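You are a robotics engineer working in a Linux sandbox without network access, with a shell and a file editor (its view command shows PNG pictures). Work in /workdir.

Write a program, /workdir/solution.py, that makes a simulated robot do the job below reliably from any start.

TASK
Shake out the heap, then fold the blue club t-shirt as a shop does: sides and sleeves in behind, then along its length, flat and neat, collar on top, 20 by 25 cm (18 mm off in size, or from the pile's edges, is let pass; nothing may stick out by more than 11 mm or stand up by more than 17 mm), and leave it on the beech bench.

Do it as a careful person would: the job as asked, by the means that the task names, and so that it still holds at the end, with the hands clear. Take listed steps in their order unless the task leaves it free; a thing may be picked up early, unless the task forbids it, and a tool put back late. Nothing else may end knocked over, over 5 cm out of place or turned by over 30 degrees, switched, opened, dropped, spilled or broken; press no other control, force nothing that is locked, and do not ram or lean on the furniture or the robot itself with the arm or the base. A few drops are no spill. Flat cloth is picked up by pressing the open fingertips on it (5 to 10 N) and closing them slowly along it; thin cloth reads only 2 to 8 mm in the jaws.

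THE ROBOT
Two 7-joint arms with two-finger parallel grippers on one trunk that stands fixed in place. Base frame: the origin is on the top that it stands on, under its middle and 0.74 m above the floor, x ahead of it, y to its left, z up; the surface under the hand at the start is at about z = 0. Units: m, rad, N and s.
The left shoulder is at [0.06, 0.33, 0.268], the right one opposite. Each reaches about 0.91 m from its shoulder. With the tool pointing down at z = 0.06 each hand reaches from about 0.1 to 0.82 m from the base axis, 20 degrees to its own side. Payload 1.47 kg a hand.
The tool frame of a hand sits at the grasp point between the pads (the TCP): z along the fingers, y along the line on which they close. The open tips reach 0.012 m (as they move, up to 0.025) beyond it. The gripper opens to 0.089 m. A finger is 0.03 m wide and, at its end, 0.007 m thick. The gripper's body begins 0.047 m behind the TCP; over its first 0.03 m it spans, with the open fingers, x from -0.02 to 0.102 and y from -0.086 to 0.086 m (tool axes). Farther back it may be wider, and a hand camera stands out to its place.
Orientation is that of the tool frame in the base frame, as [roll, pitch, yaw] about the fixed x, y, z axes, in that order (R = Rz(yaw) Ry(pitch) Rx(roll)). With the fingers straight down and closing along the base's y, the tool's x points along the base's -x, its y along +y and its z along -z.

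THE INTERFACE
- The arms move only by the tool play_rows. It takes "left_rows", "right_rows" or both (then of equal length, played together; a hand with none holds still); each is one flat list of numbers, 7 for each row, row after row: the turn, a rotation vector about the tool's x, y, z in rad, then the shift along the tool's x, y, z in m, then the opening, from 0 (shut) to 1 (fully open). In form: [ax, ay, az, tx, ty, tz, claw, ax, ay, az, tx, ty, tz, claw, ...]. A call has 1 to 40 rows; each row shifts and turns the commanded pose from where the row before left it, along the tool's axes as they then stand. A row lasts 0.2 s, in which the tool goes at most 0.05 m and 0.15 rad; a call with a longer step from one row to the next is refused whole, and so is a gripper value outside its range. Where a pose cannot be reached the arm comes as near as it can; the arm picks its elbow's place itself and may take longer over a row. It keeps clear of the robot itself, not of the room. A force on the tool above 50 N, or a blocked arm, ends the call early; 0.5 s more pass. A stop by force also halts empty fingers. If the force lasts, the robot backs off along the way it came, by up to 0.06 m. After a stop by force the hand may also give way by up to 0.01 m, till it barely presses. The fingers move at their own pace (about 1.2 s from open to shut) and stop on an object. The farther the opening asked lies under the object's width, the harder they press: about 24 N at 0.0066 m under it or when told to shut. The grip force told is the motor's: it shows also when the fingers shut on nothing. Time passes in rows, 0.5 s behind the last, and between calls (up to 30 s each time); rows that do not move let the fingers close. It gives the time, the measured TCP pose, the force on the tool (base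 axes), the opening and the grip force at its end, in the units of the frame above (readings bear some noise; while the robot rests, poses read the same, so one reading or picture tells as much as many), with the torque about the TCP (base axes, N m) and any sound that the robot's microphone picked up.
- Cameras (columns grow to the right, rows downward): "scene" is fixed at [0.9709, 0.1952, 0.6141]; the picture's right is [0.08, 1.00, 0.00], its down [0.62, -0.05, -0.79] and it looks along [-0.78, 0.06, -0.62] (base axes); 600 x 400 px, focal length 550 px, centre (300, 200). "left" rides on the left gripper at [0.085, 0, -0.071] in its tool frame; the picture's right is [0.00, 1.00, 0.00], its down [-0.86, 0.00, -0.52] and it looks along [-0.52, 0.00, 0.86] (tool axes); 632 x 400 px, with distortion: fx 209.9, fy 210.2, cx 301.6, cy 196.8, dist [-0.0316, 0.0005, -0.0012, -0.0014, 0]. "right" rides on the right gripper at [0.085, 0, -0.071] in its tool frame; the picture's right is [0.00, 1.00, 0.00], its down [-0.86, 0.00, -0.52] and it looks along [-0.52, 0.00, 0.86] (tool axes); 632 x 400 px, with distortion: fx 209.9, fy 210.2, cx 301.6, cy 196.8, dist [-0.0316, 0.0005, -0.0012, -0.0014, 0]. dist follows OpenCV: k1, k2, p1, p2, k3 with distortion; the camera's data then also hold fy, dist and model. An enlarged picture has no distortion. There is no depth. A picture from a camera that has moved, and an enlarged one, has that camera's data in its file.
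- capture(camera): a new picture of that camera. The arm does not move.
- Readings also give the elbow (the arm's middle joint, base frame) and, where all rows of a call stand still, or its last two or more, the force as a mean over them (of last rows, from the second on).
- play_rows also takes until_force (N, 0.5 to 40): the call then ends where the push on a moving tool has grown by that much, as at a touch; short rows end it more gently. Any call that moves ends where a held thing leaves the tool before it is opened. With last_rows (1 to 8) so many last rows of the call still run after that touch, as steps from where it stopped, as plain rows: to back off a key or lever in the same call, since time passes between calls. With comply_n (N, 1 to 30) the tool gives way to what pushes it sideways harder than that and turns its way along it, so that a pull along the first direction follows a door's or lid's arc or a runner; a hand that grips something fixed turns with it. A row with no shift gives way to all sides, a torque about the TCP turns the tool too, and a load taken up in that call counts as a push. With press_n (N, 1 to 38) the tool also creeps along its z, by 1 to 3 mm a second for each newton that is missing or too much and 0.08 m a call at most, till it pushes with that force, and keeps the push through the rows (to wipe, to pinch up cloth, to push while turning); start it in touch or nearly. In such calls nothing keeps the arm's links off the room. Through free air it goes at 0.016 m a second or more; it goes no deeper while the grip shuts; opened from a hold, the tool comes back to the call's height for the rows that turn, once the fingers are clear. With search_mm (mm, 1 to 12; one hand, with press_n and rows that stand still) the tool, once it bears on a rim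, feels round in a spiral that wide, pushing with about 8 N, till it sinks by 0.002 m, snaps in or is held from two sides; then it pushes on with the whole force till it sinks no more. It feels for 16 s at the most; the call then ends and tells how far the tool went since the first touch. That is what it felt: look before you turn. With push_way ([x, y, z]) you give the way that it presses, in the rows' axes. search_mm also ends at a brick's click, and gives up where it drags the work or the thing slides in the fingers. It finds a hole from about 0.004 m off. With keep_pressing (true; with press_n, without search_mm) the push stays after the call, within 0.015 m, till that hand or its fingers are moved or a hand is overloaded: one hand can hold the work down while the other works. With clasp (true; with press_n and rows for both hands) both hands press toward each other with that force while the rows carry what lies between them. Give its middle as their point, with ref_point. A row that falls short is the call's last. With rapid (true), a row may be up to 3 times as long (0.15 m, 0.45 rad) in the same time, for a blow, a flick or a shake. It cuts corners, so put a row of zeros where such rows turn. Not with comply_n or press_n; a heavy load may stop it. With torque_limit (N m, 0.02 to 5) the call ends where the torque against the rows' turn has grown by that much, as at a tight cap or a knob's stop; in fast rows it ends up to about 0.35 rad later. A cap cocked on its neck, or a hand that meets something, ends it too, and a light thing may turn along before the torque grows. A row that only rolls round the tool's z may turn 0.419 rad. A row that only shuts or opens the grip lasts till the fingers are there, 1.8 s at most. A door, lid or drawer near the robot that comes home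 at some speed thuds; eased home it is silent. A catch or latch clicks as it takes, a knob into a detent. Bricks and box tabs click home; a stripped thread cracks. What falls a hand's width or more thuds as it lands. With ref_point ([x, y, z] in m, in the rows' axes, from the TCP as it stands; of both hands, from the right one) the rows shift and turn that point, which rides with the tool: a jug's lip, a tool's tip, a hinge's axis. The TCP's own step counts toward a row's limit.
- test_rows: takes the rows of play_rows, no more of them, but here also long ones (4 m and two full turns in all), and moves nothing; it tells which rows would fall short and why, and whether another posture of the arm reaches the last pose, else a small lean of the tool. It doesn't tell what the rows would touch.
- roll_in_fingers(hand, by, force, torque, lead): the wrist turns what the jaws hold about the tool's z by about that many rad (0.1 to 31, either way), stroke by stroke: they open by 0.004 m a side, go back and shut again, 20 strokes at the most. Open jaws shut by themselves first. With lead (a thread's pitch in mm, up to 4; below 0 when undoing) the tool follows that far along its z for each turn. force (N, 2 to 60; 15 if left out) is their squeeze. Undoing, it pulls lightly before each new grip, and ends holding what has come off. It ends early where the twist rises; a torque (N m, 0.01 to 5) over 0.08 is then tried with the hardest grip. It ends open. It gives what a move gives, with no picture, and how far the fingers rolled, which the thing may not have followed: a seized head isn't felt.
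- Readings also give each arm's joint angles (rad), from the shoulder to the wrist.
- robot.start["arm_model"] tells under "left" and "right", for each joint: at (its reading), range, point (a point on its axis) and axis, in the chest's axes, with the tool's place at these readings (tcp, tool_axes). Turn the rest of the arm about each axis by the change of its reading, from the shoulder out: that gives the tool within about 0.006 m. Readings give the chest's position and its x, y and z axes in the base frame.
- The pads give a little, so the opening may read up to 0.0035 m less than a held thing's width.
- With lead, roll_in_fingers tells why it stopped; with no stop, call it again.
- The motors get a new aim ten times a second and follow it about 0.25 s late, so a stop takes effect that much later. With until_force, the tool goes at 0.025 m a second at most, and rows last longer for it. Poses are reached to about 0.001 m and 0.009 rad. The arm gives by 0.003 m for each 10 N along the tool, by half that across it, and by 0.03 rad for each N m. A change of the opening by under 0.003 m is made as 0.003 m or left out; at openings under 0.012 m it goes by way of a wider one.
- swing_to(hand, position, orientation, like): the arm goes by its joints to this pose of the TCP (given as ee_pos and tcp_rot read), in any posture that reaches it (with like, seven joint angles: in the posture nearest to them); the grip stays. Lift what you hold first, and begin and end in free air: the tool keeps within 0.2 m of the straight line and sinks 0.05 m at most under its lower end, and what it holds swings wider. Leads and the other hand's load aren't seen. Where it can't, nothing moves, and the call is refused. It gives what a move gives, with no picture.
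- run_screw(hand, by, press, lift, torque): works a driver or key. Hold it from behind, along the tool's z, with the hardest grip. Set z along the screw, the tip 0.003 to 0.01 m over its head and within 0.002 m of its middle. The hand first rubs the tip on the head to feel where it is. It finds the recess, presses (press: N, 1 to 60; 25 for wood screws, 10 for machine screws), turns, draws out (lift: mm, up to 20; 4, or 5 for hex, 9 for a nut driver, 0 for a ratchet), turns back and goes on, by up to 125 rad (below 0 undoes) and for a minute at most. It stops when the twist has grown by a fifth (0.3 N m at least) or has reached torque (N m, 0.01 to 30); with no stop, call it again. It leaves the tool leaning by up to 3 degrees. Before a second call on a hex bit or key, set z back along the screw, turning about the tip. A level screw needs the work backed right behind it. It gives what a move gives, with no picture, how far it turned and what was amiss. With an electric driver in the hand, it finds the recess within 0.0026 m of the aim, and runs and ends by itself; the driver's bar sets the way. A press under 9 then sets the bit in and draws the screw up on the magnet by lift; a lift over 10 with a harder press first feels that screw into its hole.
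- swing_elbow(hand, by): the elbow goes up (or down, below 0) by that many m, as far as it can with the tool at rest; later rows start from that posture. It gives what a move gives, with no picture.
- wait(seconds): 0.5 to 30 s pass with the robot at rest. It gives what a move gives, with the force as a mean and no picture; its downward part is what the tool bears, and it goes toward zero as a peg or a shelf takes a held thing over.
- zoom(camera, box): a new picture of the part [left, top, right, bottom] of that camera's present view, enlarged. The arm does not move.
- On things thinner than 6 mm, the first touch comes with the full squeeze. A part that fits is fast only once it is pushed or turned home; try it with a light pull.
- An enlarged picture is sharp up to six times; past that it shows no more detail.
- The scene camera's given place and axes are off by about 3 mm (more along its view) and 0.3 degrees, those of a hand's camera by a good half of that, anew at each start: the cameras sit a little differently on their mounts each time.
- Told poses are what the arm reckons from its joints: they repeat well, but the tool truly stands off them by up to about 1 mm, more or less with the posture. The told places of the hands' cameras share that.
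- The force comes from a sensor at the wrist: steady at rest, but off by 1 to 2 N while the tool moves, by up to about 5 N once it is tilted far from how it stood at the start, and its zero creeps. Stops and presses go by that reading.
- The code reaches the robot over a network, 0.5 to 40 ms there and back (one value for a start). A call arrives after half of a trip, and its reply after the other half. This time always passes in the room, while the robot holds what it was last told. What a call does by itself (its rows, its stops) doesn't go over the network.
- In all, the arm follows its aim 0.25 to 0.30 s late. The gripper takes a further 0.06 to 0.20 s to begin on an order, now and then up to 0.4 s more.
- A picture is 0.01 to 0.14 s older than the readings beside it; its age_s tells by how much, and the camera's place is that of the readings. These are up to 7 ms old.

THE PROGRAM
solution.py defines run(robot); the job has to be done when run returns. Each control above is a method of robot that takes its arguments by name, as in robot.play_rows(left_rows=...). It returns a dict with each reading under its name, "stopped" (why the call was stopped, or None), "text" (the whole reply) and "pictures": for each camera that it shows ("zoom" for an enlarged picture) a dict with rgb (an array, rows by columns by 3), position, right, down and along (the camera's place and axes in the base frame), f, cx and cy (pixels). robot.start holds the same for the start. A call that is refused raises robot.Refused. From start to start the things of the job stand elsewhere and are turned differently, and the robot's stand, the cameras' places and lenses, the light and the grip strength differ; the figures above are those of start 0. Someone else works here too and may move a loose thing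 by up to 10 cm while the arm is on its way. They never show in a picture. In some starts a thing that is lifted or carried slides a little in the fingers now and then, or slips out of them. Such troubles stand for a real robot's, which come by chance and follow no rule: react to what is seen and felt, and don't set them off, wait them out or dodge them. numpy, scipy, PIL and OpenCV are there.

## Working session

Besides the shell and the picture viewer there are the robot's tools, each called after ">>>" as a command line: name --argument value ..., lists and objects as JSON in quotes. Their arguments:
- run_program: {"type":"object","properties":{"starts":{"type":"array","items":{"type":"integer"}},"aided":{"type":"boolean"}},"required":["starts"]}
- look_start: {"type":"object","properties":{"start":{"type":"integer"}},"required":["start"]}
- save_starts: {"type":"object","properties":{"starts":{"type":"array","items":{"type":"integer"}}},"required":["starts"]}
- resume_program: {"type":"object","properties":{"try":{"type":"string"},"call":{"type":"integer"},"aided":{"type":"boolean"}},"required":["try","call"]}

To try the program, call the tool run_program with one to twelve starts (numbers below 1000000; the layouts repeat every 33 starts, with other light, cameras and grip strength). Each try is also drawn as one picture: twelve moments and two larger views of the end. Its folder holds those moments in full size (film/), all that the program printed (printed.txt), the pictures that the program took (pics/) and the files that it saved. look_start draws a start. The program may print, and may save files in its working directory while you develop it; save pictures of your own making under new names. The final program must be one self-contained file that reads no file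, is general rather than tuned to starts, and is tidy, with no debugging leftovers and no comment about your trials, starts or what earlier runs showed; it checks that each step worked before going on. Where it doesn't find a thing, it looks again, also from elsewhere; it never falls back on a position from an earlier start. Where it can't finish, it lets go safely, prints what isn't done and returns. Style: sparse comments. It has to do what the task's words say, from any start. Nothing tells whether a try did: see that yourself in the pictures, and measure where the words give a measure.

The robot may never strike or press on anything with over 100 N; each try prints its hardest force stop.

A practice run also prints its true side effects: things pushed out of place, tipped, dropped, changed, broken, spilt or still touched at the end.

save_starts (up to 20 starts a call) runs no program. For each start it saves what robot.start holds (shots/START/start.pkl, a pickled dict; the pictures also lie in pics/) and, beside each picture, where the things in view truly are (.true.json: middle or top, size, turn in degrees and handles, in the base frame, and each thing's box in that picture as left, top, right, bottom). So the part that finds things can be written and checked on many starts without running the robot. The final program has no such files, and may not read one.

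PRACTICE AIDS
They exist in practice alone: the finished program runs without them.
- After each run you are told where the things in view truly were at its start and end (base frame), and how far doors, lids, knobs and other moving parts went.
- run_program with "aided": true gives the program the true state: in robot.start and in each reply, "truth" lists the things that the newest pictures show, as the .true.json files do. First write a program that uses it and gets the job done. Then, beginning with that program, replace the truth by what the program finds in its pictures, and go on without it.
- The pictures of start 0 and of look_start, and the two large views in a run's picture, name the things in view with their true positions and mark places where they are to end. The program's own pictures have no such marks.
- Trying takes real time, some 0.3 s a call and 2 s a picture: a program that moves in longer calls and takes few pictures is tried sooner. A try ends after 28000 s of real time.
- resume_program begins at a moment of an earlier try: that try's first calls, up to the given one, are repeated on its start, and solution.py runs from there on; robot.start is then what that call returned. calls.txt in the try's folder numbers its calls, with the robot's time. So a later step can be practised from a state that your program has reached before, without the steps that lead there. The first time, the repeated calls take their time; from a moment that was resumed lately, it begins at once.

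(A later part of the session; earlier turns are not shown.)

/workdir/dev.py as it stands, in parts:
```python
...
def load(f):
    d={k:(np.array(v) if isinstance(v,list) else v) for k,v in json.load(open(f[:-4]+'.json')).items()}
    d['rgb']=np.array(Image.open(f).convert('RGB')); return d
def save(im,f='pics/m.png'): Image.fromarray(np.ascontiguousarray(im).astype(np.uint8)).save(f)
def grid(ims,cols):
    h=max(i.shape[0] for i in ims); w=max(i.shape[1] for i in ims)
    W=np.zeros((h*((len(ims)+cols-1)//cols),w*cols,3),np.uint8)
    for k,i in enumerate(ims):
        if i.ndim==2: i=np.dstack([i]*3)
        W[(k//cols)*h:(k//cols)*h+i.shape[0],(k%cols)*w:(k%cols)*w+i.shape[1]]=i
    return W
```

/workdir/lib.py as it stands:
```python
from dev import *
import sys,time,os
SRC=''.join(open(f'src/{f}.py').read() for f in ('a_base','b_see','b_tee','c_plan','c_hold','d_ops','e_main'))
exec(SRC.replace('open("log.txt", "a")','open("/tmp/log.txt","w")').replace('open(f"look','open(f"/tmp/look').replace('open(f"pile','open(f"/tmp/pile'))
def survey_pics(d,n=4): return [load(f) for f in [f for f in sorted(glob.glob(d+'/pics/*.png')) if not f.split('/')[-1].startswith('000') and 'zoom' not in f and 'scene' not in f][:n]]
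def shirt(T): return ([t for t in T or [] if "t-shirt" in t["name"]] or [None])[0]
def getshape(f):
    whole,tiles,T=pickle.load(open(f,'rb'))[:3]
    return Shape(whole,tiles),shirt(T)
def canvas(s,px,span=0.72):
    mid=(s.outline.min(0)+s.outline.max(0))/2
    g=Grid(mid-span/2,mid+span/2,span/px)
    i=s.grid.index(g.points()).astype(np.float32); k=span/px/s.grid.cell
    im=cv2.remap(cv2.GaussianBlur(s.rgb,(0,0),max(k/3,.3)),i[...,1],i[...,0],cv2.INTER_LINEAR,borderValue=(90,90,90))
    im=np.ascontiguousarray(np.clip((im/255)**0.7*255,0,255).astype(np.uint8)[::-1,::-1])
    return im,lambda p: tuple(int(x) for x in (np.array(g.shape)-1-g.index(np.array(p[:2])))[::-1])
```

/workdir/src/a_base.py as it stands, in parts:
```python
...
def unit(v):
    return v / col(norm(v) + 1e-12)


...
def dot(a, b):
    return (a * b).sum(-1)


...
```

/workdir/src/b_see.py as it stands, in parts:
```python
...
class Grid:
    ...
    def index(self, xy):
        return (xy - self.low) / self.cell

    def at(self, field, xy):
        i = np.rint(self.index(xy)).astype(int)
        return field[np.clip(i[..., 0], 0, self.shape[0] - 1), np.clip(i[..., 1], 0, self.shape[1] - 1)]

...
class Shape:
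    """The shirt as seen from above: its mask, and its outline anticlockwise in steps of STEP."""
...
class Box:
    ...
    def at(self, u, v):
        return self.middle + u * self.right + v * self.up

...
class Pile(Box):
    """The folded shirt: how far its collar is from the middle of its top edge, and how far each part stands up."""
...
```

>>> run_program --starts '[153,154,155,156,157,158,159,160,161,162,163,164]' --aided false

```text
start 153: the program ran to its end; ended at 2106 s after 1135 calls; force stops 0; side effects: none; picture: runs/032_start153/film.png
truly, at the start (base frame, m): beech bench top [0.248, 0.235, 0.0], turned -90.0 degrees; blue club t-shirt middle [0.491, 0.246, 0.03], its own corners (two of the hem, then the upper outer ends) [[0.421, 0.285, 0.002], [0.474, 0.221, 0.005], [0.459, 0.166, 0.001], [0.46, 0.346, 0.001]], the middle of its top edge [0.58, 0.199, 0.009], 18% lying open; landing pad middle [0.293, 0.663, 0.024], its own corners [[0.285, 0.669, 0.001], [0.367, 0.575, 0.01], [0.304, 0.612, 0.09], [0.189, 0.777, 0.001]], 19% lying open; shirt tub middle [0.383, -0.173, 0.043], turned 29.0 degrees
truly, at the end (base frame, m): beech bench top [0.248, 0.235, 0.0], turned -90.0 degrees; blue club t-shirt middle [0.5, 0.141, 0.01], its own corners (two of the hem, then the upper outer ends) [[0.456, 0.252, 0.01], [0.539, 0.267, 0.012], [0.453, 0.155, 0.02], [0.462, 0.161, 0.008]], the middle of its top edge [0.481, 0.258, 0.007], 28% lying open; shirt tub middle [0.379, -0.166, 0.043], turned 28.0 degrees; landing pad middle [0.293, 0.663, 0.024], its own corners [[0.285, 0.669, 0.001], [0.367, 0.575, 0.01], [0.304, 0.612, 0.09], [0.189, 0.777, 0.001]], 19% lying open
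Shaken out by one point at 112 s.
Shaken out by two corners at 148 s.
Shaken out by one side at 184 s.
Shaken out by two corners at 221 s.
Shaken out by two corners at 257 s.
Shaken out by one side at 295 s.
Shaken out by one side at 333 s.
Shaken out by one side at 373 s.
First side folded at 414 s.
Second side folded at 440 s.
Folded along its length at 470 s.
The pile measures 200 by 234 mm, sticks out by 7 and stands up by 11; its collar is off by 2 across and 5 along.
Shaken out by one point at 603 s.
Shaken out by one point at 634 s.
Shaken out by one point at 664 s.
Shaken out by one point at 695 s.
Shaken out by one point at 726 s.
Shaken out by two corners at 765 s.
Shaken out by one side at 804 s.
Shaken out by one point at 832 s.
Shaken out by two corners at 868 s.
Looking again: stopped in row 5 (left hand): the arm was blocked (upper arm on something outside); the commanded pose is now the measured one.
Shaken out by one point at 983 s.
Shaken out by one point at 1013 s.
Shaken out by two corners at 1049 s.
Shaken out by two corners at 1084 s.
Shaken out by two corners at 1118 s.
Shaken out by one point at 1149 s.
Shaken out by two corners at 1184 s.
Shaken out by two corners at 1220 s.
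Shaken out by one point at 1256 s.
Shaken out by two corners at 1291 s.
Shaken out by two corners at 1327 s.
Shaken out by two corners at 1362 s.
Shaken out by one point at 1394 s.
Shaken out by two corners at 1429 s.
Shaken out by two corners at 1465 s.
Shaken out by one point at 1500 s.
Shaken out by two corners at 1538 s.
Shaken out by two corners at 1572 s.
Looking again: stopped in row 7 (left hand): the arm was blocked (upper arm on something outside); the commanded pose is now the measured one.
Shaken out by one point at 1650 s.
Shaken out by one point at 1679 s.
Shaken out by one point at 1707 s.
Shaken out by two corners at 1740 s.
Shaken out by two corners at 1780 s.
Shaken out by one side at 1822 s.
Shaken out by one side at 1860 s.
First side folded at 1896 s.
Second side folded at 1922 s.
Folded along its length at 1952 s.
The pile measures 202 by 238 mm, sticks out by 6 and stands up by 6; its collar is off by -2 across and -6 along.
The shirt is folded.

start 154: the program ran to its end; ended at 865 s after 456 calls; force stops 0; side effects: none; picture: runs/032_start154/film.png
truly, at the start (base frame, m): beech bench top [0.352, -0.135, 0.0], turned 90.0 degrees; blue club t-shirt middle [0.101, -0.152, 0.03], its own corners (two of the hem, then the upper outer ends) [[0.061, -0.221, 0.002], [0.126, -0.169, 0.005], [0.18, -0.185, 0.001], [0.001, -0.182, 0.001]], the middle of its top edge [0.149, -0.063, 0.009], 17% lying open; landing pad middle [0.307, -0.563, 0.024], its own corners [[0.316, -0.569, 0.001], [0.233, -0.475, 0.01], [0.296, -0.512, 0.09], [0.411, -0.677, 0.001]], 19% lying open
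truly, at the end (base frame, m): beech bench top [0.352, -0.135, 0.0], turned 90.0 degrees; blue club t-shirt middle [0.474, 0.018, 0.011], its own corners (two of the hem, then the upper outer ends) [[0.348, -0.02, 0.007], [0.345, 0.056, 0.007], [0.458, -0.035, 0.015], [0.5, 0.053, 0.005]], the middle of its top edge [0.361, 0.011, 0.006], 28% lying open; shirt tub middle [0.458, 0.317, 0.043], turned -154.0 degrees; landing pad middle [0.307, -0.563, 0.024], its own corners [[0.316, -0.569, 0.001], [0.233, -0.475, 0.01], [0.296, -0.512, 0.09], [0.411, -0.677, 0.001]], 19% lying open
Shaken out by one point at 95 s.
Shaken out by one point at 126 s.
Shaken out by two corners at 160 s.
Shaken out by one side at 203 s.
First side folded at 248 s.
Second side folded at 270 s.
Folded along its length at 299 s.
The pile measures 197 by 233 mm, sticks out by 4 and stands up by 12; its collar is off by 8 across and 3 along.
Shaken out by one point at 454 s.
Shaken out by one point at 484 s.
Shaken out by two corners at 557 s.
Shaken out by one side at 594 s.
Shaken out by one side at 633 s.
First side folded at 677 s.
Second side folded at 702 s.
Folded along its length at 731 s.
The pile measures 205 by 242 mm, sticks out by 6 and stands up by 6; its collar is off by -8 across and -12 along.
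The shirt is folded.

start 155: the program ran to its end; ended at 468 s after 262 calls; force stops 0; side effects: none; picture: runs/032_start155/film.png
truly, at the start (base frame, m): beech bench top [0.009, -0.153, 0.0], turned -45.0 degrees; blue club t-shirt middle [0.175, 0.012, 0.032], its own corners (two of the hem, then the upper outer ends) [[0.192, -0.05, 0.002], [0.172, 0.023, 0.001], [0.22, 0.123, 0.001], [0.256, -0.007, 0.001]], the middle of its top edge [0.254, 0.1, 0.003], 18% lying open
truly, at the end (base frame, m): beech bench top [0.009, -0.153, 0.0], turned -45.0 degrees; blue club t-shirt middle [0.357, -0.08, 0.01], its own corners (two of the hem, then the upper outer ends) [[0.461, -0.164, 0.012], [0.391, -0.199, 0.011], [0.407, -0.049, 0.009], [0.333, -0.104, 0.013]], the middle of its top edge [0.402, -0.189, 0.007], 28% lying open; shirt tub middle [0.269, -0.519, 0.043], turned 24.0 degrees
Shaken out by one point at 112 s.
Shaken out by two corners at 146 s.
Shaken out by two corners at 184 s.
Shaken out by one side at 223 s.
First side folded at 263 s.
Second side folded at 288 s.
Folded along its length at 315 s.
The pile measures 209 by 236 mm, sticks out by 7 and stands up by 6; its collar is off by 11 across and -7 along.
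The shirt is folded.

start 156: the program ran to its end; ended at 549 s after 305 calls; force stops 0; side effects: none; picture: runs/032_start156/film.png
truly, at the start (base frame, m): beech bench top [0.352, -0.135, 0.0], turned 90.0 degrees; blue club t-shirt middle [0.099, -0.139, 0.03], its own corners (two of the hem, then the upper outer ends) [[0.092, -0.059, 0.002], [0.069, -0.139, 0.005], [0.015, -0.158, 0.001], [0.163, -0.056, 0.001]], the middle of its top edge [0.111, -0.239, 0.009], 17% lying open; landing pad middle [0.308, -0.563, 0.024], its own corners [[0.316, -0.569, 0.001], [0.233, -0.475, 0.01], [0.296, -0.512, 0.09], [0.411, -0.677, 0.001]], 19% lying open; shirt tub middle [0.384, 0.267, 0.043], turned 150.0 degrees
truly, at the end (base frame, m): beech bench top [0.352, -0.135, 0.0], turned 90.0 degrees; blue club t-shirt middle [0.44, 0.025, 0.011], its own corners (two of the hem, then the upper outer ends) [[0.312, -0.007, 0.014], [0.315, 0.052, 0.007], [0.412, -0.023, 0.022], [0.465, -0.053, 0.01]], the middle of its top edge [0.331, 0.007, 0.012], 27% lying open; shirt tub middle [0.381, 0.313, 0.043], turned 150.0 degrees; landing pad middle [0.308, -0.563, 0.024], its own corners [[0.316, -0.569, 0.001], [0.233, -0.475, 0.01], [0.296, -0.512, 0.09], [0.411, -0.677, 0.001]], 19% lying open
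Shaken out by one point at 110 s.
Shaken out by two corners at 145 s.
Shaken out by one side at 184 s.
First side folded at 226 s.
Second side folded at 249 s.
Shaken out by one side at 289 s.
First side folded at 335 s.
Second side folded at 360 s.
Folded along its length at 390 s.
The pile measures 197 by 239 mm, sticks out by 5 and stands up by 9; its collar is off by -4 across and -5 along.
The shirt is folded.

start 157: the program ran to its end; ended at 585 s after 325 calls; force stops 0; side effects: none; picture: runs/032_start157/film.png
truly, at the start (base frame, m): blue club t-shirt middle [0.18, 0.037, 0.03], its own corners (two of the hem, then the upper outer ends) [[0.22, 0.107, 0.002], [0.155, 0.055, 0.005], [0.101, 0.07, 0.001], [0.28, 0.068, 0.001]], the middle of its top edge [0.132, -0.051, 0.009], 17% lying open; shirt tub middle [0.321, -0.423, 0.043], turned 32.0 degrees
truly, at the end (base frame, m): beech bench top [0.009, -0.153, 0.0], turned -45.0 degrees; blue club t-shirt middle [0.357, -0.081, 0.011], its own corners (two of the hem, then the upper outer ends) [[0.464, -0.169, 0.008], [0.364, -0.205, 0.015], [0.324, -0.11, 0.016], [0.325, -0.125, 0.021]], the middle of its top edge [0.41, -0.183, 0.006], 27% lying open; shirt tub middle [0.319, -0.42, 0.043], turned 32.0 degrees
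Shaken out by one point at 112 s.
Shaken out by two corners at 146 s.
Shaken out by one side at 185 s.
Shaken out by one side at 226 s.
First side folded at 271 s.
Second side folded at 297 s.
Shaken out by one side at 329 s.
First side folded at 373 s.
Second side folded at 396 s.
Folded along its length at 427 s.
The pile measures 200 by 236 mm, sticks out by 3 and stands up by 12; its collar is off by -14 across and -4 along.
The shirt is folded.

start 158: the program ran to its end; ended at 1430 s after 788 calls; force stops 0; side effects: none; picture: runs/032_start158/film.png
truly, at the start (base frame, m): beech bench top [0.009, -0.153, 0.0], turned -45.0 degrees; blue club t-shirt middle [0.173, 0.034, 0.03], its own corners (two of the hem, then the upper outer ends) [[0.124, 0.098, 0.002], [0.148, 0.018, 0.005], [0.112, -0.026, 0.001], [0.184, 0.138, 0.001]], the middle of its top edge [0.236, -0.045, 0.009], 18% lying open
truly, at the end (base frame, m): beech bench top [0.009, -0.153, 0.0], turned -45.0 degrees; blue club t-shirt middle [0.332, -0.041, 0.011], its own corners (two of the hem, then the upper outer ends) [[0.436, -0.129, 0.006], [0.351, -0.162, 0.01], [0.366, -0.044, 0.005], [0.301, -0.074, 0.021]], the middle of its top edge [0.398, -0.135, 0.007], 28% lying open; shirt tub middle [0.391, -0.429, 0.043], turned 24.0 degrees
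Shaken out by one point at 118 s.
Shaken out by two corners at 152 s.
Shaken out by one side at 190 s.
Shaken out by one side at 226 s.
First side folded at 273 s.
Second side folded at 299 s.
Folded along its length at 328 s.
The pile measures 201 by 234 mm, sticks out by 5 and stands up by 5; its collar is off by -1 across and -2 along.
Shaken out by one point at 468 s.
Shaken out by one point at 497 s.
Looking again: a hand fell short.
Shaken out by one point at 569 s.
Shaken out by two corners at 601 s.
Shaken out by one side at 642 s.
Shaken out by one side at 680 s.
Shaken out by one side at 717 s.
First side folded at 761 s.
Second side folded at 786 s.
Folded along its length at 814 s.
The pile measures 203 by 232 mm, sticks out by 6 and stands up by 9; its collar is off by 4 across and -6 along.
Shaken out by one point at 953 s.
Shaken out by one point at 983 s.
Shaken out by two corners at 1019 s.
Shaken out by one point at 1053 s.
Shaken out by two corners at 1088 s.
Shaken out by one side at 1136 s.
Shaken out by one side at 1172 s.
First side folded at 1219 s.
Second side folded at 1243 s.
Folded along its length at 1272 s.
The pile measures 207 by 236 mm, sticks out by 6 and stands up by 5; its collar is off by -10 across and -8 along.
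The shirt is folded.

start 159: the program ran to its end; ended at 1943 s after 1049 calls; force stops 0; side effects: none; picture: runs/032_start159/film.png
truly, at the start (base frame, m): beech bench top [0.352, -0.135, 0.0], turned 90.0 degrees; blue club t-shirt middle [0.096, -0.148, 0.03], its own corners (two of the hem, then the upper outer ends) [[0.017, -0.161, 0.002], [0.098, -0.178, 0.005], [0.12, -0.231, 0.001], [0.01, -0.089, 0.001]], the middle of its top edge [0.195, -0.131, 0.009], 17% lying open; landing pad middle [0.308, -0.563, 0.024], its own corners [[0.316, -0.569, 0.001], [0.233, -0.475, 0.01], [0.296, -0.512, 0.09], [0.411, -0.677, 0.001]], 19% lying open; shirt tub middle [0.354, 0.263, 0.043], turned 174.0 degrees
truly, at the end (base frame, m): beech bench top [0.352, -0.135, 0.0], turned 90.0 degrees; blue club t-shirt middle [0.423, -0.006, 0.011], its own corners (two of the hem, then the upper outer ends) [[0.309, -0.037, 0.011], [0.305, 0.033, 0.009], [0.388, -0.049, 0.023], [0.458, 0.004, 0.005]], the middle of its top edge [0.309, -0.014, 0.007], 27% lying open; shirt tub middle [0.357, 0.272, 0.043], turned 172.0 degrees; landing pad middle [0.308, -0.563, 0.024], its own corners [[0.316, -0.569, 0.001], [0.233, -0.475, 0.01], [0.296, -0.512, 0.09], [0.411, -0.677, 0.001]], 19% lying open
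Shaken out by one point at 63 s.
Shaken out by one point at 91 s.
Shaken out by two corners at 161 s.
Shaken out by two corners at 200 s.
Shaken out by one point at 231 s.
Shaken out by two corners at 268 s.
Shaken out by two corners at 306 s.
Shaken out by two corners at 348 s.
Shaken out by one point at 377 s.
Shaken out by two corners at 430 s.
Shaken out by two corners at 469 s.
Shaken out by one side at 510 s.
Shaken out by one side at 552 s.
Shaken out by one side at 592 s.
Shaken out by one side at 635 s.
First side folded at 681 s.
Second side folded at 706 s.
Folded along its length at 737 s.
The pile measures 204 by 237 mm, sticks out by 14 and stands up by 9; its collar is off by -1 across and 0 along.
Shaken out by one point at 874 s.
Shaken out by one point at 904 s.
Shaken out by two corners at 939 s.
Shaken out by one side at 974 s.
Shaken out by two corners at 1010 s.
Shaken out by one side at 1048 s.
Shaken out by one side at 1090 s.
First side folded at 1134 s.
Second side folded at 1159 s.
Folded along its length at 1189 s.
The pile measures 255 by 223 mm, sticks out by 38 and stands up by 20; its collar is off by -26 across and 67 along.
Shaken out by one point at 1231 s.
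Shaken out by two corners at 1265 s.
Shaken out by two corners at 1302 s.
Shaken out by one side at 1350 s.
Shaken out by one side at 1393 s.
Shaken out by one side at 1437 s.
Shaken out by one side at 1474 s.
Shaken out by one side at 1512 s.
First side folded at 1555 s.
Shaken out by two corners at 1594 s.
Shaken out by one side at 1673 s.
Shaken out by one side at 1713 s.
First side folded at 1754 s.
Second side folded at 1780 s.
Folded along its length at 1811 s.
The pile measures 196 by 239 mm, sticks out by 9 and stands up by 11; its collar is off by -9 across and 2 along.
The shirt is folded.

start 160: the program ran to its end; ended at 483 s after 266 calls; force stops 0; side effects: none; picture: runs/032_start160/film.png
truly, at the start (base frame, m): beech bench top [0.248, 0.235, 0.0], turned -90.0 degrees; blue club t-shirt middle [0.479, 0.242, 0.032], its own corners (two of the hem, then the upper outer ends) [[0.429, 0.202, 0.002], [0.488, 0.248, 0.001], [0.599, 0.242, 0.001], [0.494, 0.159, 0.001]], the middle of its top edge [0.591, 0.202, 0.003], 18% lying open; shirt tub middle [0.392, -0.108, 0.043], turned 8.0 degrees; landing pad middle [0.293, 0.663, 0.024], its own corners [[0.285, 0.669, 0.001], [0.367, 0.575, 0.01], [0.304, 0.612, 0.09], [0.189, 0.777, 0.001]], 19% lying open
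truly, at the end (base frame, m): beech bench top [0.248, 0.235, 0.0], turned -90.0 degrees; blue club t-shirt middle [0.387, 0.121, 0.011], its own corners (two of the hem, then the upper outer ends) [[0.358, 0.247, 0.01], [0.416, 0.246, 0.009], [0.455, 0.123, 0.009], [0.427, 0.143, 0.018]], the middle of its top edge [0.389, 0.233, 0.007], 27% lying open; landing pad middle [0.293, 0.663, 0.024], its own corners [[0.285, 0.669, 0.001], [0.367, 0.575, 0.01], [0.304, 0.612, 0.09], [0.189, 0.777, 0.001]], 19% lying open
Shaken out by one point at 116 s.
Shaken out by two corners at 150 s.
Shaken out by two corners at 187 s.
Shaken out by one side at 226 s.
First side folded at 267 s.
Second side folded at 292 s.
Folded along its length at 323 s.
The pile measures 197 by 239 mm, sticks out by 2 and stands up by 10; its collar is off by 3 across and -8 along.
The shirt is folded.

start 161: the program ran to its end; ended at 618 s after 333 calls; force stops 0; side effects: none; picture: runs/032_start161/film.png
truly, at the start (base frame, m): beech bench top [0.352, -0.135, 0.0], turned 90.0 degrees; blue club t-shirt middle [0.121, -0.147, 0.032], its own corners (two of the hem, then the upper outer ends) [[0.181, -0.124, 0.002], [0.11, -0.151, 0.001], [0.006, -0.113, 0.001], [0.131, -0.064, 0.001]], the middle of its top edge [0.025, -0.077, 0.003], 18% lying open; landing pad middle [0.307, -0.563, 0.024], its own corners [[0.316, -0.569, 0.001], [0.233, -0.475, 0.01], [0.296, -0.512, 0.09], [0.411, -0.677, 0.001]], 19% lying open; shirt tub middle [0.427, 0.195, 0.043], turned 174.0 degrees
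truly, at the end (base frame, m): beech bench top [0.352, -0.135, 0.0], turned 90.0 degrees; blue club t-shirt middle [0.431, 0.011, 0.011], its own corners (two of the hem, then the upper outer ends) [[0.315, -0.028, 0.009], [0.312, 0.06, 0.007], [0.4, -0.039, 0.016], [0.411, 0.04, 0.005]], the middle of its top edge [0.322, 0.014, 0.008], 27% lying open; landing pad middle [0.307, -0.563, 0.024], its own corners [[0.316, -0.569, 0.001], [0.233, -0.475, 0.01], [0.296, -0.512, 0.09], [0.411, -0.677, 0.001]], 19% lying open; shirt tub middle [0.42, 0.237, 0.043], turned 176.0 degrees
Shaken out by one point at 116 s.
Shaken out by two corners at 152 s.
Shaken out by one side at 190 s.
Shaken out by two corners at 227 s.
Shaken out by one side at 271 s.
Shaken out by one side at 310 s.
Shaken out by one side at 348 s.
First side folded at 391 s.
Second side folded at 417 s.
Folded along its length at 448 s.
The pile measures 202 by 238 mm, sticks out by 2 and stands up by 6; its collar is off by 13 across and 1 along.
The shirt is folded.

start 162: the program ran to its end; ended at 471 s after 254 calls; force stops 0; side effects: none; picture: runs/032_start162/film.png
truly, at the start (base frame, m): beech bench top [0.352, -0.135, 0.0], turned 90.0 degrees; blue club t-shirt middle [0.096, -0.142, 0.03], its own corners (two of the hem, then the upper outer ends) [[0.041, -0.083, 0.002], [0.072, -0.161, 0.005], [0.041, -0.208, 0.001], [0.096, -0.037, 0.001]], the middle of its top edge [0.167, -0.214, 0.009], 17% lying open; landing pad middle [0.308, -0.563, 0.024], its own corners [[0.316, -0.569, 0.001], [0.233, -0.475, 0.01], [0.296, -0.512, 0.09], [0.411, -0.677, 0.001]], 19% lying open; shirt tub middle [0.455, 0.314, 0.043], turned -156.0 degrees
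truly, at the end (base frame, m): beech bench top [0.352, -0.135, 0.0], turned 90.0 degrees; blue club t-shirt middle [0.475, -0.022, 0.01], its own corners (two of the hem, then the upper outer ends) [[0.539, -0.138, 0.007], [0.467, -0.157, 0.015], [0.489, -0.024, 0.005], [0.432, -0.052, 0.014]], the middle of its top edge [0.5, -0.135, 0.006], 28% lying open; shirt tub middle [0.455, 0.314, 0.043], turned -156.0 degrees; landing pad middle [0.308, -0.563, 0.024], its own corners [[0.316, -0.569, 0.001], [0.233, -0.475, 0.01], [0.296, -0.512, 0.09], [0.411, -0.677, 0.001]], 19% lying open
Shaken out by one point at 95 s.
Shaken out by one point at 121 s.
Shaken out by two corners at 190 s.
Shaken out by one side at 227 s.
Shaken out by one side at 265 s.
First side folded at 308 s.
Second side folded at 334 s.
Folded along its length at 363 s.
The pile measures 200 by 238 mm, sticks out by 3 and stands up by 7; its collar is off by -0 across and -4 along.
The shirt is folded.

start 163: the program ran to its end; ended at 1129 s after 594 calls; force stops 0; side effects: none; picture: runs/032_start163/film.png
truly, at the start (base frame, m): beech bench top [0.352, -0.135, 0.0], turned 90.0 degrees; blue club t-shirt middle [0.083, -0.143, 0.032], its own corners (two of the hem, then the upper outer ends) [[0.024, -0.169, 0.002], [0.093, -0.139, 0.001], [0.199, -0.173, 0.001], [0.076, -0.227, 0.001]], the middle of its top edge [0.182, -0.21, 0.003], 18% lying open; landing pad middle [0.308, -0.563, 0.024], its own corners [[0.316, -0.569, 0.001], [0.233, -0.475, 0.01], [0.296, -0.512, 0.09], [0.411, -0.677, 0.001]], 19% lying open; shirt tub middle [0.324, 0.215, 0.043], turned -174.0 degrees
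truly, at the end (base frame, m): beech bench top [0.352, -0.135, 0.0], turned 90.0 degrees; blue club t-shirt middle [0.486, 0.027, 0.01], its own corners (two of the hem, then the upper outer ends) [[0.367, -0.004, 0.01], [0.368, 0.068, 0.009], [0.463, -0.021, 0.015], [0.496, 0.066, 0.008]], the middle of its top edge [0.373, 0.018, 0.007], 27% lying open; landing pad middle [0.308, -0.563, 0.024], its own corners [[0.316, -0.569, 0.001], [0.233, -0.475, 0.01], [0.296, -0.512, 0.09], [0.411, -0.677, 0.001]], 19% lying open; shirt tub middle [0.315, 0.255, 0.043], turned -173.0 degrees
Shaken out by one point at 115 s.
Shaken out by two corners at 150 s.
Shaken out by two corners at 189 s.
Shaken out by one point at 219 s.
Shaken out by two corners at 252 s.
Shaken out by two corners at 292 s.
Shaken out by one side at 334 s.
First side folded at 379 s.
Second side folded at 407 s.
Folded along its length at 438 s.
The pile measures 205 by 235 mm, sticks out by 2 and stands up by 13; its collar is off by -3 across and -3 along.
Shaken out by one point at 601 s.
Shaken out by one point at 629 s.
Shaken out by two corners at 664 s.
Shaken out by one side at 704 s.
Shaken out by two corners at 746 s.
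Shaken out by one side at 801 s.
Shaken out by one side at 845 s.
First side folded at 888 s.
Second side folded at 916 s.
Folded along its length at 948 s.
The pile measures 205 by 238 mm, sticks out by 7 and stands up by 9; its collar is off by -10 across and -0 along.
The shirt is folded.

start 164: the program ran to its end; ended at 1959 s after 1082 calls; force stops 0; side effects: none; picture: runs/032_start164/film.png
truly, at the start (base frame, m): blue club t-shirt middle [0.173, 0.028, 0.03], its own corners (two of the hem, then the upper outer ends) [[0.093, 0.022, 0.002], [0.172, -0.003, 0.005], [0.19, -0.057, 0.001], [0.091, 0.094, 0.001]], the middle of its top edge [0.273, 0.037, 0.009], 18% lying open; shirt tub middle [0.365, -0.46, 0.043], turned 44.0 degrees
truly, at the end (base frame, m): beech bench top [0.009, -0.153, 0.0], turned -45.0 degrees; blue club t-shirt middle [0.33, -0.073, 0.01], its own corners (two of the hem, then the upper outer ends) [[0.414, -0.174, 0.007], [0.34, -0.19, 0.011], [0.377, -0.075, 0.009], [0.295, -0.1, 0.018]], the middle of its top edge [0.376, -0.174, 0.006], 28% lying open; shirt tub middle [0.369, -0.46, 0.043], turned 44.0 degrees
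Shaken out by one point at 114 s.
Shaken out by two corners at 148 s.
Shaken out by two corners at 185 s.
Shaken out by one point at 218 s.
Shaken out by two corners at 253 s.
Shaken out by two corners at 293 s.
Shaken out by one point at 329 s.
Shaken out by two corners at 363 s.
Shaken out by two corners at 398 s.
Shaken out by one side at 442 s.
First side folded at 482 s.
Second side folded at 506 s.
Folded along its length at 537 s.
The pile measures 205 by 234 mm, sticks out by 6 and stands up by 8; its collar is off by -2 across and -8 along.
Shaken out by one point at 674 s.
Shaken out by one point at 702 s.
Shaken out by one point at 730 s.
Looking again: stopped in row 5 (left hand): the held thing left the tool; the commanded pose is now the measured one.
Shaken out by two corners at 787 s.
Shaken out by one side at 828 s.
Shaken out by one side at 868 s.
Shaken out by one side at 902 s.
First side folded at 945 s.
Second side folded at 970 s.
Folded along its length at 1000 s.
The pile measures 205 by 232 mm, sticks out by 3 and stands up by 6; its collar is off by 5 across and -6 along.
Shaken out by one point at 1136 s.
Shaken out by one point at 1166 s.
Shaken out by one point at 1193 s.
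Shaken out by two corners at 1231 s.
Shaken out by one side at 1270 s.
First side folded at 1316 s.
Second side folded at 1341 s.
Folded along its length at 1369 s.
The pile measures 209 by 232 mm, sticks out by 3 and stands up by 8; its collar is off by -5 across and -4 along.
Shaken out by one point at 1508 s.
Shaken out by one point at 1536 s.
Shaken out by two corners at 1574 s.
Shaken out by one side at 1617 s.
Looking again: a hand fell short.
Shaken out by one side at 1703 s.
First side folded at 1750 s.
Second side folded at 1776 s.
Folded along its length at 1804 s.
The pile measures 201 by 234 mm, sticks out by 7 and stands up by 6; its collar is off by -4 across and -6 along.
The shirt is folded.
```

```bash
cd /workdir && python - <<'E'
from PIL import Image
import glob
ims=[Image.open(f'runs/032_start{s}/film.png') for s in range(153,165)]
W,H=426,266
out=Image.new('RGB',(W*4,H*3))
from PIL import ImageDraw
for k,im in enumerate(ims):
    c=im.crop((0,600,640,1000)).resize((W,H),Image.LANCZOS); ImageDraw.Draw(c).text((4,4),str(153+k),fill=(255,255,0)); out.paste(c,(k%4*W,k//4*H))
out.save('pics/ends.png')
E
ls runs/032_start155/pics | tail -32 | grep png | tr '\n' ' '; grep -n -i "blocked" runs/032_start153/calls.txt | cut -c1-300; head -5 runs/032_start153/calls.txt | cut -c1-300; cat dev.py
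```

```text
256_left.png 257_zoom.png 260_left.png 261_right.png 264_left.png 265_right.png 269_left.png 270_right.png 275_left.png 276_right.png 285_left.png 286_right.png 290_left.png 291_right.png 294_left.png 295_right.png 1 3.1 s swing_to
2 7.3 s swing_to
3 7.3 s capture
4 7.3 s capture
5 8.5 s swing_to
import json,glob,pickle,numpy as np,cv2
from PIL import Image
def load(f):
    d={k:(np.array(v) if isinstance(v,list) else v) for k,v in json.load(open(f[:-4]+'.json')).items()}
    d['rgb']=np.array(Image.open(f).convert('RGB')); return d
def save(im,f='pics/m.png'): Image.fromarray(np.ascontiguousarray(im).astype(np.uint8)).save(f)
def grid(ims,cols):
    h=max(i.shape[0] for i in ims); w=max(i.shape[1] for i in ims)
    W=np.zeros((h*((len(ims)+cols-1)//cols),w*cols,3),np.uint8)
    for k,i in enumerate(ims):
        if i.ndim==2: i=np.dstack([i]*3)
        W[(k//cols)*h:(k//cols)*h+i.shape[0],(k%cols)*w:(k%cols)*w+i.shape[1]]=i
    return W
```

View /workdir/runs/032_start153/film.png

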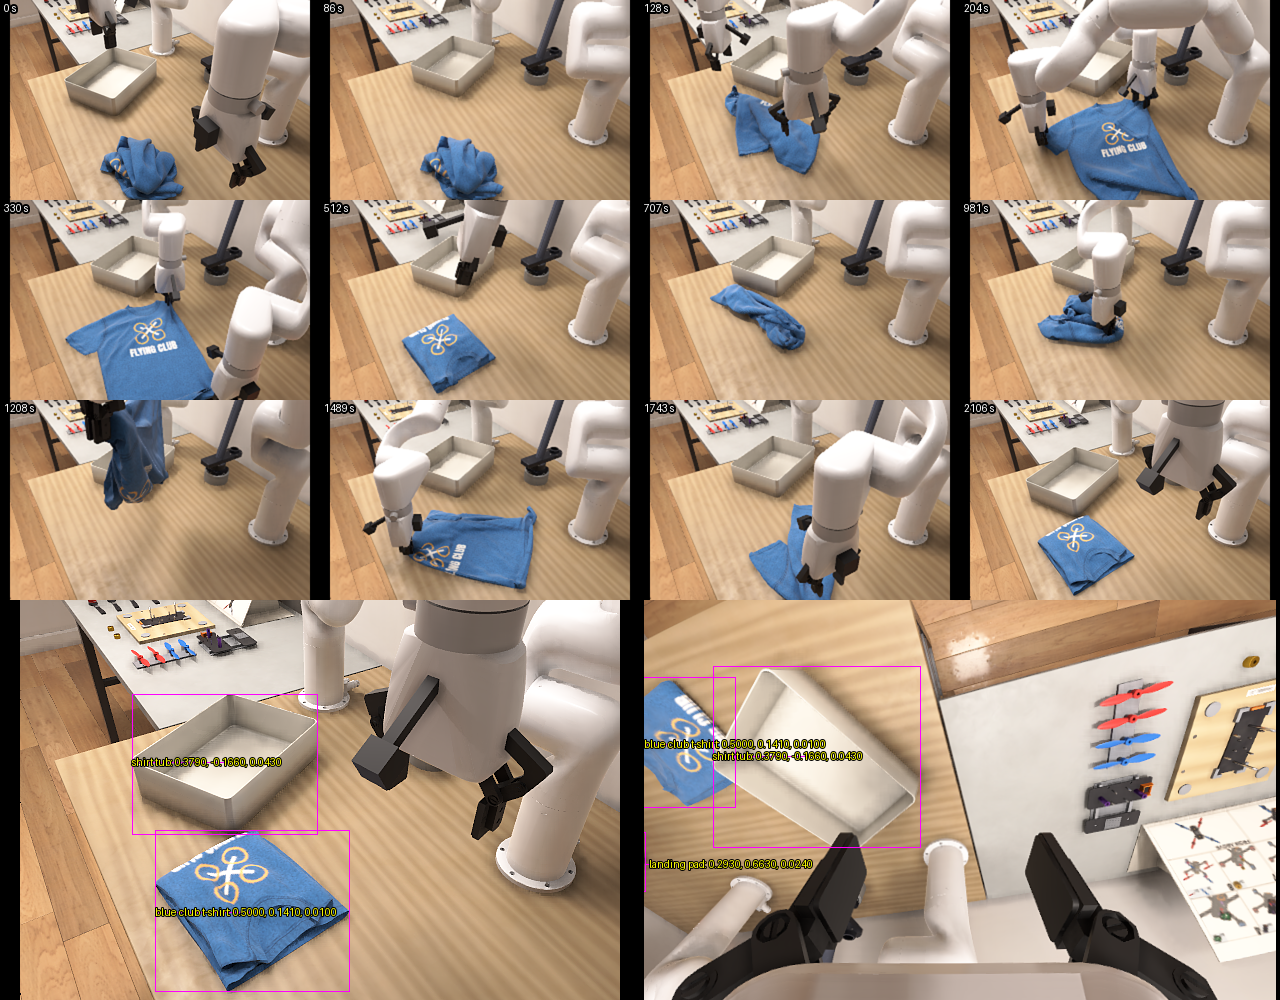

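```bash
cd /workdir && cat > t_end.py <<'E'
from lib import *
import re
TRUE={153:([.456,.252],[.539,.267],[.481,.258]),154:([.348,-.02],[.345,.056],[.361,.011]),155:([.461,-.164],[.391,-.199],[.402,-.189]),156:([.312,-.007],[.315,.052],[.331,.007]),
157:([.464,-.169],[.364,-.205],[.41,-.183]),158:([.436,-.129],[.351,-.162],[.398,-.135]),159:([.309,-.037],[.305,.033],[.309,-.014]),160:([.358,.247],[.416,.246],[.389,.233]),
161:([.315,-.028],[.312,.06],[.322,.014]),162:([.539,-.138],[.467,-.157],[.5,-.135]),163:([.367,-.004],[.368,.068],[.373,.018]),164:([.414,-.174],[.34,-.19],[.376,-.174])}
ims=[]; px=300
for s,(h1,h2,neck) in TRUE.items():
    fs=sorted(glob.glob(f'runs/032_start{s}/pics/*.png'),key=lambda f:int(f.split('/')[-1].split('_')[0]))
    i=max(k for k,f in enumerate(fs) if 'zoom' in f)
    whole,pair=load(fs[i-3]),[load(fs[i-2]),load(fs[i])]
    S=Shape(whole,pair,.012); up=unit(np.array(neck)-S.middle); b=Pile(S,up,pair); A=np.array([b.right,b.up]).T; o=lambda p:(np.array(p)-b.middle)@A-[0,b.size[1]/2]
    print(s,'size',(1e3*b.size).round(1),'proud',(1e3*b.proud).round(0),'rise %.0f'%(1e3*b.rise.max()),'neck',(1e3*o(neck)).round(0),'hem',(1e3*o([h1,h2])[:,1]).round(0),'logo collar',(1e3*b.collar).round(0),flush=True)
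    S=Shape(whole,pair[:1],.014)
    v,u=np.meshgrid(np.linspace(.14,-.14,int(px*.28/.24)),np.linspace(-.12,.12,px),indexing='ij')
    j=S.grid.index(b.middle+u[...,None]*b.right+v[...,None]*b.up).astype(np.float32); im=cv2.remap(S.rgb,j[...,1],j[...,0],cv2.INTER_LINEAR)
    m=np.median(im[100:-100,100:-100].reshape(-1,3),0); im=np.ascontiguousarray(np.clip((im-m)*(200/m[2])+[70,110,160],0,255).astype(np.uint8))
    P=lambda p:(int((dot(np.array(p)-b.middle,b.right)+.12)/.24*px),int((.14-dot(np.array(p)-b.middle,b.up))/.24*px))
    for p,c in zip((h1,h2,neck),[(255,0,0)]*2+[(255,255,0)]): cv2.circle(im,P(p),3,c,1)
    cv2.rectangle(im,P(b.at(-.1,.125)),P(b.at(.1,-.125)),(255,255,255),1)
    cv2.putText(im,str(s),(2,12),0,.45,(0,0,0),1); ims.append(im)
save(grid(ims,4))
E
python t_end.py; awk '$2>860 && $2<965' runs/032_start153/calls.txt | tr '\n' ';'; echo; awk '$2>1568 && $2<1635' runs/032_start153/calls.txt | tr '\n' ';'
```

```text
153 size [202.  237.8] proud [1. 1. 6. 4.] rise 6 neck [-2. -8.] hem [-11.  -7.] logo collar [-2. -6.]
154 size [205.  241.7] proud [1. 1. 3. 6.] rise 6 neck [  1. -18.] hem [-3. -5.] logo collar [ -8. -12.]
155 size [209.  235.9] proud [1. 2. 1. 7.] rise 6 neck [11. -7.] hem [-0. -3.] logo collar [11. -7.]
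156 size [197.3 238.8] proud [2. 1. 5. 3.] rise 9 neck [-16. -19.] hem [ 1. -7.] logo collar [-4. -5.]
157 size [200.2 235.6] proud [4. 1. 2. 3.] rise 12 neck [ 8. -6.] hem [ 8. -9.] logo collar [-14.  -4.]
158 size [206.7 235.9] proud [2. 2. 2. 6.] rise 5 neck [ -7. -11.] hem [  3. -12.] logo collar [-10.  -8.]
159 size [196.2 239.5] proud [1. 2. 2. 9.] rise 11 neck [-10.  -8.] hem [-8. -5.] logo collar [-9.  2.]
160 size [197.1 239.1] proud [2. 1. 1. 2.] rise 10 neck [  8. -14.] hem [ 0. -1.] logo collar [ 3. -8.]
161 size [202.2 237.8] proud [2. 1. 2. 1.] rise 6 neck [ -4. -15.] hem [-10.  -4.] logo collar [13.  1.]
162 size [199.6 238.1] proud [3. 1. 1. 3.] rise 7 neck [  3. -12.] hem [1. 2.] logo collar [-0. -4.]
163 size [204.8 237.7] proud [1. 1. 0. 7.] rise 9 neck [-11. -12.] hem [-7. -7.] logo collar [-10.  -0.]
164 size [201.3 234.4] proud [2. 2. 0. 7.] rise 6 neck [ -1. -10.] hem [  6. -11.] logo collar [-4. -6.]
455 860.3 s play_rows;456 865.8 s play_rows;457 868.1 s play_rows;458 870.3 s swing_to;459 872.4 s swing_to;460 874.0 s play_rows;461 874.0 s capture;462 874.0 s zoom;463 874.0 s zoom;464 874.1 s zoom;465 874.1 s zoom;466 874.5 s capture;467 882.1 s swing_to;468 885.0 s swing_to;469 887.3 s play_rows;470 887.3 s test_rows;471 891.7 s swing_to;472 892.8 s swing_to;473 892.9 s test_rows;474 897.2 s swing_to;475 898.2 s swing_to;476 898.3 s test_rows;477 902.6 s swing_to;478 903.6 s swing_to;479 903.6 s test_rows;480 908.0 s swing_to;481 909.0 s swing_to;482 909.0 s test_rows;483 913.4 s swing_to;484 914.4 s swing_to;485 914.4 s test_rows;486 917.5 s swing_to;487 919.7 s swing_to;488 919.8 s test_rows;489 921.2 s play_rows;490 927.6 s play_rows;491 930.7 s play_rows;492 933.0 s play_rows;493 935.7 s play_rows;494 937.9 s play_rows;495 940.0 s play_rows;496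 943.2 s swing_to;497 944.5 s play_rows;498 949.3 s play_rows;499 951.6 s play_rows;500 953.4 s swing_to;501 956.5 s swing_to;502 957.9 s play_rows;503 957.9 s capture;504 959.9 s swing_to;505 959.9 s capture;506 960.0 s zoom;507 960.1 s capture;508 964.8 s swing_to;
830 1569.5 s play_rows;831 1572.3 s play_rows;832 1575.2 s swing_to;833 1577.1 s swing_to;834 1579.4 s play_rows;835 1579.4 s capture;836 1579.5 s zoom;837 1579.5 s zoom;838 1579.5 s zoom;839 1579.6 s zoom;840 1580.1 s capture;841 1586.5 s swing_to;842 1589.6 s swing_to;843 1591.2 s play_rows;844 1591.2 s test_rows;845 1592.7 s play_rows;846 1594.8 s play_rows;847 1597.6 s play_rows;848 1600.7 s play_rows;849 1603.4 s play_rows;850 1606.0 s play_rows;851 1608.2 s play_rows;852 1610.4 s swing_to;853 1611.7 s play_rows;854 1616.7 s play_rows;855 1618.8 s play_rows;856 1620.7 s swing_to;857 1623.7 s swing_to;858 1625.3 s play_rows;859 1625.3 s capture;860 1626.5 s swing_to;861 1626.5 s capture;862 1626.5 s zoom;863 1626.6 s capture;864 1631.2 s swing_to;865 1633.3 s swing_to;866 1634.6 s play_rows;867 1634.6 s test_rows;
```

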